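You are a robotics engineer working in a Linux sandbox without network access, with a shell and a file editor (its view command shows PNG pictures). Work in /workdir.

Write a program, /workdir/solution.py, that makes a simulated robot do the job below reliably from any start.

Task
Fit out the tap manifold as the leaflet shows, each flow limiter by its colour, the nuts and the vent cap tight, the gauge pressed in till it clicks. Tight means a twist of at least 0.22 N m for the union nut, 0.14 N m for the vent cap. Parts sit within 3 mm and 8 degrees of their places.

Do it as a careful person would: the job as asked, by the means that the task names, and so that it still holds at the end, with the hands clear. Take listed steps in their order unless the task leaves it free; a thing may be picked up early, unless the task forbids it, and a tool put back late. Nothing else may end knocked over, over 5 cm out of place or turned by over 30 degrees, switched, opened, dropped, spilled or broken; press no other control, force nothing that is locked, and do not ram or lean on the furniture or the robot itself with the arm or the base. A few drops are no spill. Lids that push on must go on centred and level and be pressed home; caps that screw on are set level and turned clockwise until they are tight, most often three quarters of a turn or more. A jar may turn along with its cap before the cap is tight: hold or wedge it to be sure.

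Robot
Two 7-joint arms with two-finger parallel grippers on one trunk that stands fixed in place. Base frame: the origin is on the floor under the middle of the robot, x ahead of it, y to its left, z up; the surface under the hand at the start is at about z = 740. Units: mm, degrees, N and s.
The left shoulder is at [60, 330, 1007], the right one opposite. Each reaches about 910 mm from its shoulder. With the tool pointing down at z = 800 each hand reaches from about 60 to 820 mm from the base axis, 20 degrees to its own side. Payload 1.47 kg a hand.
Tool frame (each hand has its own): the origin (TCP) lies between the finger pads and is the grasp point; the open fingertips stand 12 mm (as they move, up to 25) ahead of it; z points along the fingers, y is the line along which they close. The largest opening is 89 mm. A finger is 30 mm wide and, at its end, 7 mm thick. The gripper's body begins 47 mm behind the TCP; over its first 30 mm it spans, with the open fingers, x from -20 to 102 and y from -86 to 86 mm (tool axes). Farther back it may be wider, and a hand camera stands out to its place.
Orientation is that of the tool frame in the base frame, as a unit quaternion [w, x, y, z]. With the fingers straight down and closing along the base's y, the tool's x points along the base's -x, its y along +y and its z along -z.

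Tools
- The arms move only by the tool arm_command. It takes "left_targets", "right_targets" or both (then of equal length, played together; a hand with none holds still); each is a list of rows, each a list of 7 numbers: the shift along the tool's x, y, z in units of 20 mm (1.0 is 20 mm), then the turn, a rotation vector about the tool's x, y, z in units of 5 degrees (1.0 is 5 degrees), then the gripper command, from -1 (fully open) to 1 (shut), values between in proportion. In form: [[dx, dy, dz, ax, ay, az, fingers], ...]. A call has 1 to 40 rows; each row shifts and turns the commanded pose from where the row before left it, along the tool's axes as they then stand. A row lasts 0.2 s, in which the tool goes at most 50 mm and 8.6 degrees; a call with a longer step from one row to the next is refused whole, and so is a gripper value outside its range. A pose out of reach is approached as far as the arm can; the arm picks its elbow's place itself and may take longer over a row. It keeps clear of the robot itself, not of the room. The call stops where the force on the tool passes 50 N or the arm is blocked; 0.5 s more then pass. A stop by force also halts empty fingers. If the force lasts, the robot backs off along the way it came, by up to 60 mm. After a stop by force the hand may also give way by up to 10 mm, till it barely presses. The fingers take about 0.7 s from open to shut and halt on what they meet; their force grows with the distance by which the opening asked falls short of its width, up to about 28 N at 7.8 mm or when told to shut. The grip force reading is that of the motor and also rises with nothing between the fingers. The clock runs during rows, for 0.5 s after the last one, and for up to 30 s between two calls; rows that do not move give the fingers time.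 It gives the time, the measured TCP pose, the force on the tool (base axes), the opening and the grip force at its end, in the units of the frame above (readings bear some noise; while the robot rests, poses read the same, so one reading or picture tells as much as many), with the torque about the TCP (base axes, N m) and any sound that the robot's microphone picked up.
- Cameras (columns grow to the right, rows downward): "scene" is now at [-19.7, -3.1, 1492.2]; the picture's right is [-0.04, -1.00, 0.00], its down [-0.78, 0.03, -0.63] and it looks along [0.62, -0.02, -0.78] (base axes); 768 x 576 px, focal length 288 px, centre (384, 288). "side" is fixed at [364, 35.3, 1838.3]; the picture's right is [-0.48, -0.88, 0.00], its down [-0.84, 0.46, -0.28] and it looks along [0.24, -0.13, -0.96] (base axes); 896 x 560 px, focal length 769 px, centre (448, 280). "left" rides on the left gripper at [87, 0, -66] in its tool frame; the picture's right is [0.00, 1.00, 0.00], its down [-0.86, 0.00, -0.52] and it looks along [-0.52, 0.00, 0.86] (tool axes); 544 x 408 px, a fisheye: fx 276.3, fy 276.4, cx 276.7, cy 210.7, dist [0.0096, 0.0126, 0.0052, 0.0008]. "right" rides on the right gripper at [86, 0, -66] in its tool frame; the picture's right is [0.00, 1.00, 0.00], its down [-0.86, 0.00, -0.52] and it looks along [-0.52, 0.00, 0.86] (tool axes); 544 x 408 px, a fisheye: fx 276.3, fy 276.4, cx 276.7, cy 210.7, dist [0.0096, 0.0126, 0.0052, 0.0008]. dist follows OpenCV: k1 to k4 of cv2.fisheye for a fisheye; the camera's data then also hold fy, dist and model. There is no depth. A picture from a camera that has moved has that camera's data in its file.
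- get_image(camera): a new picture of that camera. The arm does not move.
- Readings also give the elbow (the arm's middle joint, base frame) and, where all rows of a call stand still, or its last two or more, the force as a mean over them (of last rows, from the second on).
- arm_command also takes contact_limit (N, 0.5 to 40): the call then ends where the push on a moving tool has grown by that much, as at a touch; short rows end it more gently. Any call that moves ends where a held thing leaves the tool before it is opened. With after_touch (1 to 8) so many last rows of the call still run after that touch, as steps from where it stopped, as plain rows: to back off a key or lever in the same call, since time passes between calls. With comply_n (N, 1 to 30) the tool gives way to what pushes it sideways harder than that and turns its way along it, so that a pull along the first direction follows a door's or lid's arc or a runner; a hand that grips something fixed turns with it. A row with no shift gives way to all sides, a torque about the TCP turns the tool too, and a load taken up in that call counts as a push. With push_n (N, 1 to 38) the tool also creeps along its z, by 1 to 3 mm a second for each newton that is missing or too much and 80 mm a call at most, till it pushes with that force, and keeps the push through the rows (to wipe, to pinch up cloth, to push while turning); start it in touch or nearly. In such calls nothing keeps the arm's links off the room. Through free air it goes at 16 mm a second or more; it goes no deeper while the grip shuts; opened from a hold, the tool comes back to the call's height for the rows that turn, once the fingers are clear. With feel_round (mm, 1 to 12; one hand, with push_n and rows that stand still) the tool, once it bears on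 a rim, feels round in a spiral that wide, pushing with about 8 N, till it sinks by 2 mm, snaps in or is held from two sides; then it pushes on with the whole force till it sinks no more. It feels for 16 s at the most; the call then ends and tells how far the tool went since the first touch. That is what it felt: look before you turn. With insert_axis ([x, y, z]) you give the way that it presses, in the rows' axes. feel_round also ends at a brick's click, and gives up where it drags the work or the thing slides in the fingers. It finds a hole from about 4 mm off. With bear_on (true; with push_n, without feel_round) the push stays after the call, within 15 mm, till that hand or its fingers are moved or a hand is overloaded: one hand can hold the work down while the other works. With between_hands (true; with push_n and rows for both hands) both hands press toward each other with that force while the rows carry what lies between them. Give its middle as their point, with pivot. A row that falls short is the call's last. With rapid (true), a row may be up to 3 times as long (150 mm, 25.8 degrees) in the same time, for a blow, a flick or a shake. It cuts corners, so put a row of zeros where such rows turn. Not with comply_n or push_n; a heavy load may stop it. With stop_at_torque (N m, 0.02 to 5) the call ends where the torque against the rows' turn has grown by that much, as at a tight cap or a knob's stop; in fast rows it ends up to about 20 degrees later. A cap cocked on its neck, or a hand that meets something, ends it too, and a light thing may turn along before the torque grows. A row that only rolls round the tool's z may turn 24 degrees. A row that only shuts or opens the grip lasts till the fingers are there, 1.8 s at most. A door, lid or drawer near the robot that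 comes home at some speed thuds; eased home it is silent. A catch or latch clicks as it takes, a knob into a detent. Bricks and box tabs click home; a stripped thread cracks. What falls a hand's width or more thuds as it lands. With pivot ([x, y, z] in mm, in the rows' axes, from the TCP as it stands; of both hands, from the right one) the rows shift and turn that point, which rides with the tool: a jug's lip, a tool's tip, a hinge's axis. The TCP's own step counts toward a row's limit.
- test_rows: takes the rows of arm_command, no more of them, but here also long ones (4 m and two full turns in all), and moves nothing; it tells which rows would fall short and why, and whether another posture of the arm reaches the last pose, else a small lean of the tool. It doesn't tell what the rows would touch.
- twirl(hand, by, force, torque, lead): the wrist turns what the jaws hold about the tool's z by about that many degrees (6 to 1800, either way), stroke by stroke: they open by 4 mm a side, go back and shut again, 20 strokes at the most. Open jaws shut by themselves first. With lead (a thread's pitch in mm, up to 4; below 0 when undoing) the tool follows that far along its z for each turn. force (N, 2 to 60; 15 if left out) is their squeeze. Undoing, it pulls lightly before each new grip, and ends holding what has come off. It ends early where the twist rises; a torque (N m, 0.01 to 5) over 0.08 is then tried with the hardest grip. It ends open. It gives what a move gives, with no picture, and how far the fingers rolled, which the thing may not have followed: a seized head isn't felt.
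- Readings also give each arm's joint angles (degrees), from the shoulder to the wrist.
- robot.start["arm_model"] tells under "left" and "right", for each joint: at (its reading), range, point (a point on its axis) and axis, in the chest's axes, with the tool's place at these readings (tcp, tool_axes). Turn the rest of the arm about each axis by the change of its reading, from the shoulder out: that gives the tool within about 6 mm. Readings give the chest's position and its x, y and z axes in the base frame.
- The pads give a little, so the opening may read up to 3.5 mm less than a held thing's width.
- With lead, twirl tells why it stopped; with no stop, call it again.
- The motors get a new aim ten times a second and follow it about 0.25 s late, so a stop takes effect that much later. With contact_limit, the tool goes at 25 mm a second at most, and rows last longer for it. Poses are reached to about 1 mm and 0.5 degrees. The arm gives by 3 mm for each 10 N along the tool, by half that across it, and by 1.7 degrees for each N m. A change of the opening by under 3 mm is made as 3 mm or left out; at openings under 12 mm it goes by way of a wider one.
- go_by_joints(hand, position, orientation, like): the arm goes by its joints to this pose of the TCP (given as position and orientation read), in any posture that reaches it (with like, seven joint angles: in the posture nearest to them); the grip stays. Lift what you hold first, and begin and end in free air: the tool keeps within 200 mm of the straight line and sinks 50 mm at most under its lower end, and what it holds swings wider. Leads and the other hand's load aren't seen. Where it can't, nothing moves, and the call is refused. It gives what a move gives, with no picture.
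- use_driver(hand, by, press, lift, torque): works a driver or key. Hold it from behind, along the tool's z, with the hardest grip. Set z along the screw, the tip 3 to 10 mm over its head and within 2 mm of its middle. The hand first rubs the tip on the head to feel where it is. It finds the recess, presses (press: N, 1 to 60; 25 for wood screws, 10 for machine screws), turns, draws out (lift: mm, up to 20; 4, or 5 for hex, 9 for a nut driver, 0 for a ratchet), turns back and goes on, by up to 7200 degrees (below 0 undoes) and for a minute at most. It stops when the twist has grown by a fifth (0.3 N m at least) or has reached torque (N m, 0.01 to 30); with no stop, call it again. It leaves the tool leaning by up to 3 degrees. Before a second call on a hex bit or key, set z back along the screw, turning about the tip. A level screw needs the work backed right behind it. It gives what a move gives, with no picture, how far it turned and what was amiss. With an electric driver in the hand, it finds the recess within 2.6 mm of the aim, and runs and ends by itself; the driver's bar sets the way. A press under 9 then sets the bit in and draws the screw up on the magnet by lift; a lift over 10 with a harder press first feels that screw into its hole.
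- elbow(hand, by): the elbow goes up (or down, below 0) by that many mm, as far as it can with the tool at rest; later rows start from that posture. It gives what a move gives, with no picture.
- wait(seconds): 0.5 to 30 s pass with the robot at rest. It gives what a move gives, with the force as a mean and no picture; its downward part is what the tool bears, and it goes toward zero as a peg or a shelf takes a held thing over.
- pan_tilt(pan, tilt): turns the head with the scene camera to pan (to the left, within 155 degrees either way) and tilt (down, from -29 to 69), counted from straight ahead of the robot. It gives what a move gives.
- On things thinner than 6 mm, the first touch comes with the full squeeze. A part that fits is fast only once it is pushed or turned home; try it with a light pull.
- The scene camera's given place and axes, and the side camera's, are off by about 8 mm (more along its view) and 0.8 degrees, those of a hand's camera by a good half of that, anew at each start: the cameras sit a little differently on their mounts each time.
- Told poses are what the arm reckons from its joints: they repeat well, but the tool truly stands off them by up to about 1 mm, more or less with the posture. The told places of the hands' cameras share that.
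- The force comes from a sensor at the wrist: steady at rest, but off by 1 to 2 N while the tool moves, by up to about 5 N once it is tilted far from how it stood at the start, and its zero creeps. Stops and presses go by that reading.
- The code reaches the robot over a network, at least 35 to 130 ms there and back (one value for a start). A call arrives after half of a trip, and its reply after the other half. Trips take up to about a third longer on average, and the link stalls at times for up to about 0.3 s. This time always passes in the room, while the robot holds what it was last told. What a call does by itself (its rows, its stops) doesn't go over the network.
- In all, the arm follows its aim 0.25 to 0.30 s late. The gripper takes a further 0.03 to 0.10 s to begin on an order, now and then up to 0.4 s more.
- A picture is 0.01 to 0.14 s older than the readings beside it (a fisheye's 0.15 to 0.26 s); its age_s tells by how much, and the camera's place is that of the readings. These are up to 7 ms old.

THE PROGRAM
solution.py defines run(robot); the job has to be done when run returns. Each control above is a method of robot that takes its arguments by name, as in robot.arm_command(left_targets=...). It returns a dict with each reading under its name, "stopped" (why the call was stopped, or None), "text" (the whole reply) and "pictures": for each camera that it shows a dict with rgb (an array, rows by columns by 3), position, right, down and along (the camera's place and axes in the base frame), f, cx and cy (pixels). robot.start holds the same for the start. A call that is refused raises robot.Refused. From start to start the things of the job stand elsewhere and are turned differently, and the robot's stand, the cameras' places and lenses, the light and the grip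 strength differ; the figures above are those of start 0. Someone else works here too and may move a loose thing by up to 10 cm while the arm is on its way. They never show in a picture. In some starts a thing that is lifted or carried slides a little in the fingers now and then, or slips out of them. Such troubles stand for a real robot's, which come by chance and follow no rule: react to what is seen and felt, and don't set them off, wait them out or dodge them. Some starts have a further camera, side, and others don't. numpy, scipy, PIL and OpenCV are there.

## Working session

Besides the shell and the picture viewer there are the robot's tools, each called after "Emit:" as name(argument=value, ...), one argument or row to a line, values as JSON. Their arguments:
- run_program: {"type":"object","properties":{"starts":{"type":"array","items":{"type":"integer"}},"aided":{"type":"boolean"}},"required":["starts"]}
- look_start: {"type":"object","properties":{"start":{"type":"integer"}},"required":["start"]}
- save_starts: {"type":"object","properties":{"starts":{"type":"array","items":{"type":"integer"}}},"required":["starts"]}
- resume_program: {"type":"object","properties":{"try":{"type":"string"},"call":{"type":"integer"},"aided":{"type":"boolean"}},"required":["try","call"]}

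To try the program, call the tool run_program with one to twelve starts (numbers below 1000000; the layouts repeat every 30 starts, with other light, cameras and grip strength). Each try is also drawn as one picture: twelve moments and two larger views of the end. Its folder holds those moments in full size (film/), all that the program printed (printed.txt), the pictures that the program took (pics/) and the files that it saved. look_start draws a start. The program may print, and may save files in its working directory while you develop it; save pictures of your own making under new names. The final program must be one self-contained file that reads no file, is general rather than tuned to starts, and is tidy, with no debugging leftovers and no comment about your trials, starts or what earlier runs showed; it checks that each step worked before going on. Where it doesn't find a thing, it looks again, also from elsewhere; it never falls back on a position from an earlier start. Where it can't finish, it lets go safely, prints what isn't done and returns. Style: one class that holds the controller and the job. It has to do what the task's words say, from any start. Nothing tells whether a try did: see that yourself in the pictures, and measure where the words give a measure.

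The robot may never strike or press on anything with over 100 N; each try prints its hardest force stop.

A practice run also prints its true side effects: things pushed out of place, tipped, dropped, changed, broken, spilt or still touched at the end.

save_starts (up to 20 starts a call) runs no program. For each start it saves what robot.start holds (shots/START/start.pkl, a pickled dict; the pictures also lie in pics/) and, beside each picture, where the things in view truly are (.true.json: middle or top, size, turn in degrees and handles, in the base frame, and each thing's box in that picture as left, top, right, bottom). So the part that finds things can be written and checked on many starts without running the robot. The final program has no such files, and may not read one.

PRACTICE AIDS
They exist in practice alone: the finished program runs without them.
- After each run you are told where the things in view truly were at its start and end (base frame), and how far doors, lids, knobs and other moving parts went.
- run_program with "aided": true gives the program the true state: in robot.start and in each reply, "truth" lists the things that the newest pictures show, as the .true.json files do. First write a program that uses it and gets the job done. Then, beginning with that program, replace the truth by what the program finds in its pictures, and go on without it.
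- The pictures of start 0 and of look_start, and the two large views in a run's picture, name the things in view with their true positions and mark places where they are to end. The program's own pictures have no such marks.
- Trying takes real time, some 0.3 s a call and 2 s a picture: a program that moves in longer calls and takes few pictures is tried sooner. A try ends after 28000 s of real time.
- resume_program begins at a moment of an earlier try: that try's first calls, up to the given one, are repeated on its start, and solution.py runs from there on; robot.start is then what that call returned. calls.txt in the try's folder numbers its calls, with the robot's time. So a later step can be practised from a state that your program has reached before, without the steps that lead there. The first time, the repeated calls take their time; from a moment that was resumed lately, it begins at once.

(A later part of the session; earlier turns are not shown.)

Emit:
run_program(
  starts=[26,27,28,29,30,31,32,35],
  aided=true,
)

```text
start 26: the program ran to its end; ended at 2799 s after 1926 calls; force stops 0; side effects: none; picture: runs/033_start26/film.png
truly, at the start (base frame, mm): mesh strainer middle [615.0, 136.0, 750.0], turned 74.0 degrees; green flow limiter middle [530.0, -158.0, 748.0], turned -49.0 degrees; hose tail middle [578.0, 7.0, 760.0], turned -174.0 degrees; mesh strainer middle [446.0, 169.0, 750.0], turned -156.0 degrees; orange flow limiter middle [407.0, -238.0, 748.0], turned 55.0 degrees; hose tail middle [463.0, -90.0, 760.0], turned -166.0 degrees; mesh strainer middle [852.0, 63.0, 750.0], turned -169.0 degrees; blue flow limiter middle [555.0, -229.0, 748.0], turned -48.0 degrees; hose tail middle [463.0, -14.0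, 760.0], turned 60.0 degrees; mesh strainer middle [579.0, 267.0, 750.0], turned 44.0 degrees; green flow limiter middle [566.0, -363.0, 748.0], turned 48.0 degrees; hose tail middle [514.0, -53.0, 760.0], turned 21.0 degrees; union nut middle [600.0, -101.0, 752.0], turned -73.0 degrees; union nut middle [614.0, -207.0, 752.0], turned -88.0 degrees; union nut middle [496.0, -239.0, 752.0], turned 74.0 degrees; union nut middle [715.0, -464.0, 752.0], turned 180.0 degrees
truly, at the end (base frame, mm): mesh strainer middle [686.0, -123.0, 801.0], turned 55.0 degrees; green flow limiter middle [685.0, 9.0, 819.0], turned -41.0 degrees; hose tail middle [685.0, 9.0, 838.0], turned -121.0 degrees; mesh strainer middle [686.0, -57.0, 801.0], turned 161.0 degrees; orange flow limiter middle [686.0, -57.0, 819.0], turned 82.0 degrees; hose tail middle [687.0, -189.0, 838.0], turned -179.0 degrees; blue flow limiter middle [686.0, -123.0, 819.0], turned -41.0 degrees; hose tail middle [686.0, -57.0, 838.0], turned 46.0 degrees; green flow limiter middle [686.0, -189.0, 819.0], turned 3.0 degrees; hose tail middle [685.0, -122.0, 838.0], turned 7.0 degrees; union nut middle [686.0, -57.0, 821.0], turned -96.0 degrees; union nut middle [686.0, -123.0, 821.0], turned -90.0 degrees; union nut middle [686.0, -189.0, 821.0], turned 73.0 degrees; union nut middle [686.0, 9.0, 821.0], turned 142.0 degrees; pressure gauge middle [686.0, 75.0, 813.0], turned -115.0 degrees; vent cap middle [686.0, -255.0, 807.0], turned -136.0 degrees
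Setback: the strainer slipped in the fingers
Setback: the left hand did not get through
Setback: the green slipped in the fingers
Setback: the tail slipped in the fingers
Setback: the tail does not sit at its place
Setback: the nut slipped in the fingers
Setback: the nut does not sit at its place
Setback: the fingers did not get hold of the nut
Setback: the cap slipped in the fingers
Setback: the cap does not sit at its place
The manifold is fitted out.

start 27: the program ran to its end; ended at 1248 s after 832 calls; force stops 0; side effects: none; picture: runs/033_start27/film.png
truly, at the start (base frame, mm): mesh strainer middle [501.0, 221.0, 750.0], turned -144.0 degrees; green flow limiter middle [576.0, 29.0, 748.0], turned -41.0 degrees; hose tail middle [762.0, 266.0, 760.0], turned -23.0 degrees; mesh strainer middle [504.0, 378.0, 750.0], turned 164.0 degrees; orange flow limiter middle [667.0, -309.0, 748.0], turned -106.0 degrees; hose tail middle [606.0, 177.0, 760.0], turned 23.0 degrees; mesh strainer middle [351.0, 280.0, 750.0], turned -28.0 degrees; blue flow limiter middle [513.0, -55.0, 748.0], turned 92.0 degrees; hose tail middle [439.0, 57.0, 760.0], turned 90.0 degrees; mesh strainer middle [523.0, 6.0, 750.0], turned 13.0 degrees; green flow limiter middle [512.0, -185.0, 748.0], turned -140.0 degrees; hose tail middle [785.0, -47.0, 760.0], turned -149.0 degrees; union nut middle [575.0, 123.0, 752.0], turned 43.0 degrees; union nut middle [461.0, 4.0, 752.0], turned -54.0 degrees; union nut middle [684.0, -213.0, 752.0], turned -2.0 degrees; union nut middle [597.0, -171.0, 752.0], turned 152.0 degrees
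truly, at the end (base frame, mm): mesh strainer middle [442.0, -120.0, 750.0], turned -108.0 degrees; green flow limiter middle [576.0, 29.0, 748.0], turned -41.0 degrees; hose tail middle [762.0, 266.0, 760.0], turned -23.0 degrees; mesh strainer middle [686.0, 94.0, 801.0], turned 135.0 degrees; orange flow limiter middle [667.0, -309.0, 748.0], turned -106.0 degrees; hose tail middle [606.0, 177.0, 760.0], turned 23.0 degrees; mesh strainer middle [351.0, 280.0, 750.0], turned -28.0 degrees; blue flow limiter middle [513.0, -55.0, 748.0], turned 92.0 degrees; hose tail middle [439.0, 57.0, 760.0], turned 90.0 degrees; mesh strainer middle [686.0, -37.0, 824.0], turned -18.0 degrees; green flow limiter middle [512.0, -185.0, 748.0], turned -140.0 degrees; hose tail middle [785.0, -47.0, 760.0], turned -149.0 degrees; union nut middle [575.0, 123.0, 752.0], turned 43.0 degrees; union nut middle [461.0, 4.0, 752.0], turned -54.0 degrees; union nut middle [684.0, -213.0, 752.0], turned -2.0 degrees; union nut middle [597.0, -171.0, 752.0], turned 152.0 degrees
Setback: the strainer slipped in the fingers
Setback: the strainer does not sit at its place
Setback: the place for the strainer does not look right
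Setback: the place for the strainer does not look right
Setback: the place for the strainer does not look right
Setback: the place for the strainer does not look right
Setback: the place for the strainer does not look right
Setback: the place for the strainer does not look right
Setback: the place for the strainer does not look right
Setback: the place for the strainer does not look right
Setback: the place for the strainer does not look right
Setback: the place for the strainer does not look right
Setback: the place for the strainer does not look right
Setback: the place for the strainer does not look right
Setback: the place for the strainer does not look right
Setback: the place for the strainer does not look right
Setback: the place for the strainer does not look right
Not done: strainer at tap 1, strainer at tap 3, strainer at tap 4, green at tap 1, orange at tap 2, blue at tap 3, green at tap 4, tail at tap 1, tail at tap 2, tail at tap 3, tail at tap 4, nut at tap 1, nut at tap 2, nut at tap 3, nut at tap 4, gauge at the gauge port, cap at the vent

start 28: the program ran to its end; ended at 2287 s after 1583 calls; force stops 0; side effects: none; picture: runs/033_start28/film.png
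truly, at the start (base frame, mm): mesh strainer middle [548.0, 320.0, 750.0], turned -153.0 degrees; green flow limiter middle [460.0, -53.0, 748.0], turned 111.0 degrees; hose tail middle [636.0, 111.0, 760.0], turned 68.0 degrees; mesh strainer middle [649.0, -19.0, 750.0], turned -151.0 degrees; orange flow limiter middle [610.0, -289.0, 748.0], turned 0.0 degrees; hose tail middle [547.0, 251.0, 760.0], turned -94.0 degrees; mesh strainer middle [606.0, 219.0, 750.0], turned -147.0 degrees; blue flow limiter middle [605.0, -210.0, 748.0], turned -79.0 degrees; hose tail middle [697.0, 368.0, 760.0], turned -81.0 degrees; mesh strainer middle [658.0, 236.0, 750.0], turned -158.0 degrees; green flow limiter middle [634.0, -323.0, 748.0], turned -110.0 degrees; hose tail middle [589.0, -156.0, 760.0], turned 151.0 degrees; union nut middle [625.0, -95.0, 752.0], turned 143.0 degrees; union nut middle [517.0, -56.0, 752.0], turned -130.0 degrees; union nut middle [654.0, -236.0, 752.0], turned -96.0 degrees; union nut middle [609.0, -384.0, 752.0], turned -152.0 degrees
truly, at the end (base frame, mm): mesh strainer middle [736.0, 109.0, 801.0], turned -163.0 degrees; hose tail middle [736.0, -23.0, 838.0], turned 57.0 degrees; mesh strainer middle [736.0, -88.0, 801.0], turned -158.0 degrees; orange flow limiter middle [736.0, 44.0, 819.0], turned 2.0 degrees; hose tail middle [735.0, 44.0, 838.0], turned -105.0 degrees; mesh strainer middle [736.0, 43.0, 801.0], turned -170.0 degrees; blue flow limiter middle [736.0, -23.0, 819.0], turned -68.0 degrees; hose tail middle [735.0, 110.0, 838.0], turned -99.0 degrees; mesh strainer middle [736.0, -23.0, 801.0], turned 44.0 degrees; green flow limiter middle [736.0, -89.0, 819.0], turned -133.0 degrees; hose tail middle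 [736.0, -89.0, 838.0], turned 151.0 degrees; union nut middle [736.0, -23.0, 821.0], turned 134.0 degrees; union nut middle [736.0, 43.0, 821.0], turned -124.0 degrees; union nut middle [736.0, 109.0, 821.0], turned -158.0 degrees; union nut middle [736.0, -89.0, 821.0], turned -138.0 degrees; pressure gauge middle [736.0, 175.0, 813.0], turned -49.0 degrees
Setback: the strainer slipped in the fingers
Setback: the strainer does not sit at its place
Setback: the green slipped in the fingers
Setback: the tail slipped in the fingers
Setback: the nut slipped in the fingers
Setback: the cap slipped in the fingers
Setback: the cap slipped in the fingers
Setback: the cap does not sit at its place
The manifold is fitted out.

start 29: the program ran to its end; ended at 3551 s after 2517 calls; force stops 0; side effects: none; picture: runs/033_start29/film.png
truly, at the start (base frame, mm): mesh strainer middle [561.0, 123.0, 750.0], turned 108.0 degrees; green flow limiter middle [574.0, -95.0, 748.0], turned -1.0 degrees; hose tail middle [570.0, 178.0, 760.0], turned -172.0 degrees; mesh strainer middle [605.0, 241.0, 750.0], turned -28.0 degrees; orange flow limiter middle [386.0, -166.0, 748.0], turned 136.0 degrees; hose tail middle [508.0, 218.0, 760.0], turned -71.0 degrees; mesh strainer middle [482.0, 269.0, 750.0], turned -94.0 degrees; blue flow limiter middle [423.0, -119.0, 748.0], turned -124.0 degrees; hose tail middle [514.0, 43.0, 760.0], turned 37.0 degrees; mesh strainer middle [791.0, 54.0, 750.0], turned -81.0 degrees; green flow limiter middle [459.0, -119.0, 748.0], turned -98.0 degrees; hose tail middle [469.0, -31.0, 760.0], turned -13.0 degrees; union nut middle [573.0, 59.0, 752.0], turned -152.0 degrees; union nut middle [587.0, -30.0,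 752.0], turned 114.0 degrees; union nut middle [583.0, -178.0, 752.0], turned -73.0 degrees; union nut middle [582.0, -273.0, 752.0], turned -118.0 degrees
truly, at the end (base frame, mm): mesh strainer middle [686.0, -23.0, 801.0], turned 90.0 degrees; green flow limiter middle [685.0, 109.0, 819.0], turned -8.0 degrees; hose tail middle [686.0, 43.0, 838.0], turned 63.0 degrees; mesh strainer middle [686.0, 43.0, 801.0], turned -56.0 degrees; orange flow limiter middle [686.0, 43.0, 819.0], turned 139.0 degrees; hose tail middle [685.0, 109.0, 838.0], turned -75.0 degrees; mesh strainer middle [686.0, 109.0, 801.0], turned -90.0 degrees; blue flow limiter middle [685.0, -23.0, 819.0], turned -127.0 degrees; hose tail middle [685.0, -23.0, 838.0], turned 73.0 degrees; mesh strainer middle [686.0, -89.0, 801.0], turned -123.0 degrees; green flow limiter middle [686.0, -89.0, 819.0], turned -152.0 degrees; hose tail middle [686.0, -89.0, 838.0], turned -30.0 degrees; union nut middle [686.0, 109.0, 821.0], turned 173.0 degrees; union nut middle [686.0, -23.0, 821.0], turned 75.0 degrees; union nut middle [686.0, 43.0, 821.0], turned -107.0 degrees; union nut middle [686.0, -89.0, 821.0], turned -127.0 degrees
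Setback: the strainer slipped in the fingers
Setback: the green slipped in the fingers
Setback: the green does not sit at its place
Setback: the fingers did not get hold of the green
Setback: the fingers did not get hold of the green
Setback: the fingers did not get hold of the green
Setback: the fingers did not get hold of the green
Setback: the tail slipped in the fingers
Setback: the tail does not sit at its place
Setback: the tail is not as it was
Setback: the tail slipped in the fingers
Setback: the fingers did not get hold of the tail
Setback: the fingers did not get hold of the tail
Setback: the nut slipped in the fingers
Setback: the cap slipped in the fingers
Setback: the cap does not sit at its place
Setback: the cap slipped in the fingers
The manifold is fitted out.

start 30: the program ran to its end; ended at 2537 s after 1635 calls; force stops 0; side effects: none; picture: runs/033_start30/film.png
truly, at the start (base frame, mm): mesh strainer middle [586.0, -69.0, 750.0], turned 119.0 degrees; green flow limiter middle [485.0, -173.0, 748.0], turned 85.0 degrees; hose tail middle [754.0, 159.0, 760.0], turned -25.0 degrees; mesh strainer middle [594.0, -207.0, 750.0], turned 133.0 degrees; orange flow limiter middle [432.0, -389.0, 748.0], turned 28.0 degrees; hose tail middle [432.0, 67.0, 760.0], turned 142.0 degrees; mesh strainer middle [767.0, 5.0, 750.0], turned -124.0 degrees; blue flow limiter middle [384.0, -225.0, 748.0], turned -61.0 degrees; hose tail middle [581.0, 284.0, 760.0], turned 44.0 degrees; mesh strainer middle [592.0, 29.0, 750.0], turned -68.0 degrees; green flow limiter middle [500.0, -376.0, 748.0], turned -174.0 degrees; hose tail middle [495.0, 56.0, 760.0], turned -52.0 degrees; union nut middle [586.0, -118.0, 752.0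], turned -61.0 degrees; union nut middle [578.0, -252.0, 752.0], turned 178.0 degrees; union nut middle [584.0, -338.0, 752.0], turned 165.0 degrees; union nut middle [691.0, -440.0, 752.0], turned -161.0 degrees
truly, at the end (base frame, mm): mesh strainer middle [686.0, -123.0, 801.0], turned 91.0 degrees; green flow limiter middle [685.0, -189.0, 819.0], turned 79.0 degrees; hose tail middle [685.0, -189.0, 838.0], turned -87.0 degrees; mesh strainer middle [686.0, -189.0, 801.0], turned 117.0 degrees; orange flow limiter middle [685.0, -57.0, 819.0], turned 59.0 degrees; hose tail middle [685.0, -57.0, 838.0], turned 122.0 degrees; mesh strainer middle [686.0, -57.0, 801.0], turned -104.0 degrees; hose tail middle [685.0, 9.0, 838.0], turned 37.0 degrees; mesh strainer middle [686.0, 9.0, 801.0], turned -91.0 degrees; green flow limiter middle [685.0, 9.0, 819.0], turned 81.0 degrees; hose tail middle [686.0, -124.0, 838.0], turned -77.0 degrees; union nut middle [686.0, -57.0, 821.0], turned -84.0 degrees; union nut middle [686.0, -123.0, 821.0], turned 177.0 degrees; union nut middle [686.0, -189.0, 821.0], turned 140.0 degrees; union nut middle [686.0, 9.0, 821.0], turned 24.0 degrees; pressure gauge middle [686.0, 75.0, 813.0], turned -95.0 degrees
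Setback: the strainer slipped in the fingers
Setback: the green slipped in the fingers
Setback: the tail slipped in the fingers
Setback: the tail does not sit at its place
Setback: the nut slipped in the fingers
Setback: the nut does not sit at its place
Setback: the cap slipped in the fingers
The manifold is fitted out.

start 31: the program ran to its end; ended at 2780 s after 1897 calls; force stops 0; side effects: none; picture: runs/033_start31/film.png
truly, at the start (base frame, mm): mesh strainer middle [603.0, 45.0, 750.0], turned -102.0 degrees; green flow limiter middle [457.0, -143.0, 748.0], turned 142.0 degrees; hose tail middle [614.0, 374.0, 760.0], turned -94.0 degrees; mesh strainer middle [781.0, 414.0, 750.0], turned -51.0 degrees; orange flow limiter middle [631.0, -372.0, 748.0], turned -50.0 degrees; hose tail middle [458.0, 355.0, 760.0], turned 39.0 degrees; mesh strainer middle [739.0, 232.0, 750.0], turned 13.0 degrees; blue flow limiter middle [454.0, -103.0, 748.0], turned 99.0 degrees; hose tail middle [571.0, 360.0, 760.0], turned -89.0 degrees; mesh strainer middle [553.0, 263.0, 750.0], turned -176.0 degrees; green flow limiter middle [513.0, -174.0, 748.0], turned -15.0 degrees; hose tail middle [524.0, 66.0, 760.0], turned 30.0 degrees; union nut middle [543.0, -45.0, 752.0], turned -174.0 degrees; union nut middle [583.0, -148.0, 752.0], turned 173.0 degrees; union nut middle [698.0, -279.0, 752.0], turned -18.0 degrees; union nut middle [570.0, -212.0, 752.0], turned -96.0 degrees
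truly, at the end (base frame, mm): mesh strainer middle [686.0, -22.0, 801.0], turned -82.0 degrees; green flow limiter middle [685.0, 109.0, 819.0], turned 170.0 degrees; hose tail middle [686.0, -23.0, 838.0], turned -130.0 degrees; mesh strainer middle [686.0, -88.0, 801.0], turned -90.0 degrees; orange flow limiter middle [685.0, 43.0, 819.0], turned 150.0 degrees; hose tail middle [685.0, 110.0, 838.0], turned 16.0 degrees; mesh strainer middle [686.0, 43.0, 801.0], turned -29.0 degrees; blue flow limiter middle [685.0, -23.0, 819.0], turned 116.0 degrees; hose tail middle [685.0, 44.0, 838.0], turned -81.0 degrees; mesh strainer middle [686.0, 109.0, 801.0], turned 160.0 degrees; green flow limiter middle [686.0, -89.0, 819.0], turned 11.0 degrees; hose tail middle [685.0, -89.0, 838.0], turned 10.0 degrees; union nut middle [686.0, 109.0, 821.0], turned -171.0 degrees; union nut middle [686.0, -23.0, 821.0], turned 125.0 degrees; union nut middle [686.0, 43.0, 821.0], turned -20.0 degrees; union nut middle [686.0, -89.0, 821.0], turned -82.0 degrees
Setback: the strainer slipped in the fingers
Setback: the strainer slipped in the fingers
Setback: the fingers did not get hold of the strainer
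Setback: the left hand did not get through
Setback: the strainer does not sit at its place
Setback: the orange slipped in the fingers
Setback: the tail slipped in the fingers
Setback: the tail slipped in the fingers
Setback: the tail does not sit at its place
Setback: the nut slipped in the fingers
Setback: the nut does not sit at its place
Setback: the cap slipped in the fingers
Setback: the cap does not sit at its place
The manifold is fitted out.

start 32: the program ran to its end; ended at 896 s after 704 calls; force stops 0; side effects: none; picture: runs/033_start32/film.png
truly, at the start (base frame, mm): mesh strainer middle [572.0, 203.0, 750.0], turned -109.0 degrees; green flow limiter middle [515.0, -168.0, 748.0], turned 128.0 degrees; hose tail middle [550.0, 64.0, 760.0], turned -85.0 degrees; mesh strainer middle [407.0, 99.0, 750.0], turned 165.0 degrees; orange flow limiter middle [578.0, -341.0, 748.0], turned -147.0 degrees; hose tail middle [351.0, 303.0, 760.0], turned 50.0 degrees; mesh strainer middle [454.0, -11.0, 750.0], turned 5.0 degrees; blue flow limiter middle [512.0, -127.0, 748.0], turned -107.0 degrees; hose tail middle [749.0, 264.0, 760.0], turned 75.0 degrees; mesh strainer middle [416.0, 1.0, 750.0], turned -135.0 degrees; green flow limiter middle [653.0, -300.0, 748.0], turned 67.0 degrees; hose tail middle [597.0, -39.0, 760.0], turned -174.0 degrees; union nut middle [538.0, -52.0, 752.0], turned -89.0 degrees; union nut middle [593.0, -164.0, 752.0], turned -55.0 degrees; union nut middle [685.0, -356.0, 752.0], turned 160.0 degrees; union nut middle [674.0, -436.0, 752.0], turned -47.0 degrees
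truly, at the end (base frame, mm): mesh strainer middle [686.0, 110.0, 801.0], turned -129.0 degrees; green flow limiter middle [439.0, 31.0, 748.0], turned 151.0 degrees; hose tail middle [550.0, 64.0, 760.0], turned -85.0 degrees; mesh strainer middle [686.0, 44.0, 801.0], turned 126.0 degrees; orange flow limiter middle [686.0, 43.0, 819.0], turned -91.0 degrees; hose tail middle [351.0, 303.0, 760.0], turned 50.0 degrees; mesh strainer middle [686.0, -89.0, 801.0], turned -6.0 degrees; blue flow limiter middle [512.0, -127.0, 748.0], turned -107.0 degrees; hose tail middle [749.0, 264.0, 760.0], turned 75.0 degrees; mesh strainer middle [686.0, -23.0, 801.0], turned -154.0 degrees; green flow limiter middle [687.0, -87.0, 821.0], turned 84.0 degrees; hose tail middle [597.0, -39.0, 760.0], turned -174.0 degrees; union nut middle [538.0, -52.0, 752.0], turned -89.0 degrees; union nut middle [593.0, -164.0, 752.0], turned -55.0 degrees; union nut middle [685.0, -356.0, 752.0], turned 160.0 degrees; union nut middle [674.0, -436.0, 752.0], turned -47.0 degrees
Setback: the green slipped in the fingers
Setback: the green does not sit at its place
Setback: the strainer has left its place
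Not done: strainer at tap 4, green at tap 1, blue at tap 3, green at tap 4, tail at tap 1, tail at tap 2, tail at tap 3, tail at tap 4, nut at tap 1, nut at tap 2, nut at tap 3, nut at tap 4, gauge at the gauge port, cap at the vent

start 35: the program ran to its end; ended at 2569 s after 1693 calls; force stops 0; side effects: none; picture: runs/033_start35/film.png
truly, at the start (base frame, mm): mesh strainer middle [608.0, 171.0, 750.0], turned 126.0 degrees; green flow limiter middle [503.0, 0.0, 748.0], turned 23.0 degrees; hose tail middle [469.0, 377.0, 760.0], turned -112.0 degrees; mesh strainer middle [438.0, 138.0, 750.0], turned -91.0 degrees; orange flow limiter middle [614.0, -320.0, 748.0], turned -144.0 degrees; hose tail middle [535.0, 354.0, 760.0], turned -65.0 degrees; mesh strainer middle [759.0, 170.0, 750.0], turned -139.0 degrees; blue flow limiter middle [515.0, -67.0, 748.0], turned -68.0 degrees; hose tail middle [617.0, 372.0, 760.0], turned 26.0 degrees; mesh strainer middle [792.0, 248.0, 750.0], turned 28.0 degrees; green flow limiter middle [534.0, -254.0, 748.0], turned 24.0 degrees; hose tail middle [519.0, 129.0, 760.0], turned 151.0 degrees; union nut middle [582.0, 51.0, 752.0], turned 148.0 degrees; union nut middle [585.0, -47.0, 752.0], turned 24.0 degrees; union nut middle [648.0, -191.0, 752.0], turned -68.0 degrees; union nut middle [677.0, -330.0, 752.0], turned 26.0 degrees
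truly, at the end (base frame, mm): mesh strainer middle [686.0, 93.0, 801.0], turned 125.0 degrees; green flow limiter middle [685.0, 159.0, 819.0], turned -140.0 degrees; hose tail middle [685.0, 159.0, 838.0], turned -137.0 degrees; mesh strainer middle [686.0, -39.0, 801.0], turned -126.0 degrees; orange flow limiter middle [686.0, 94.0, 819.0], turned -100.0 degrees; hose tail middle [686.0, 94.0, 838.0], turned -111.0 degrees; mesh strainer middle [686.0, 27.0, 801.0], turned -170.0 degrees; blue flow limiter middle [686.0, 27.0, 819.0], turned -55.0 degrees; hose tail middle [686.0, -39.0, 838.0], turned -141.0 degrees; mesh strainer middle [686.0, 159.0, 801.0], turned 15.0 degrees; green flow limiter middle [686.0, -39.0, 819.0], turned 39.0 degrees; hose tail middle [686.0, 28.0, 838.0], turned 146.0 degrees; union nut middle [686.0, 159.0, 821.0], turned 154.0 degrees; union nut middle [686.0, 27.0, 821.0], turned 25.0 degrees; union nut middle [686.0, -39.0, 821.0], turned -81.0 degrees; union nut middle [686.0, 93.0, 821.0], turned 101.0 degrees
Setback: the strainer slipped in the fingers
Setback: the orange slipped in the fingers
Setback: the green slipped in the fingers
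Setback: the tail slipped in the fingers
Setback: the tail does not sit at its place
Setback: the nut slipped in the fingers
Setback: the cap slipped in the fingers
Setback: the cap does not sit at its place
The manifold is fitted out.
```

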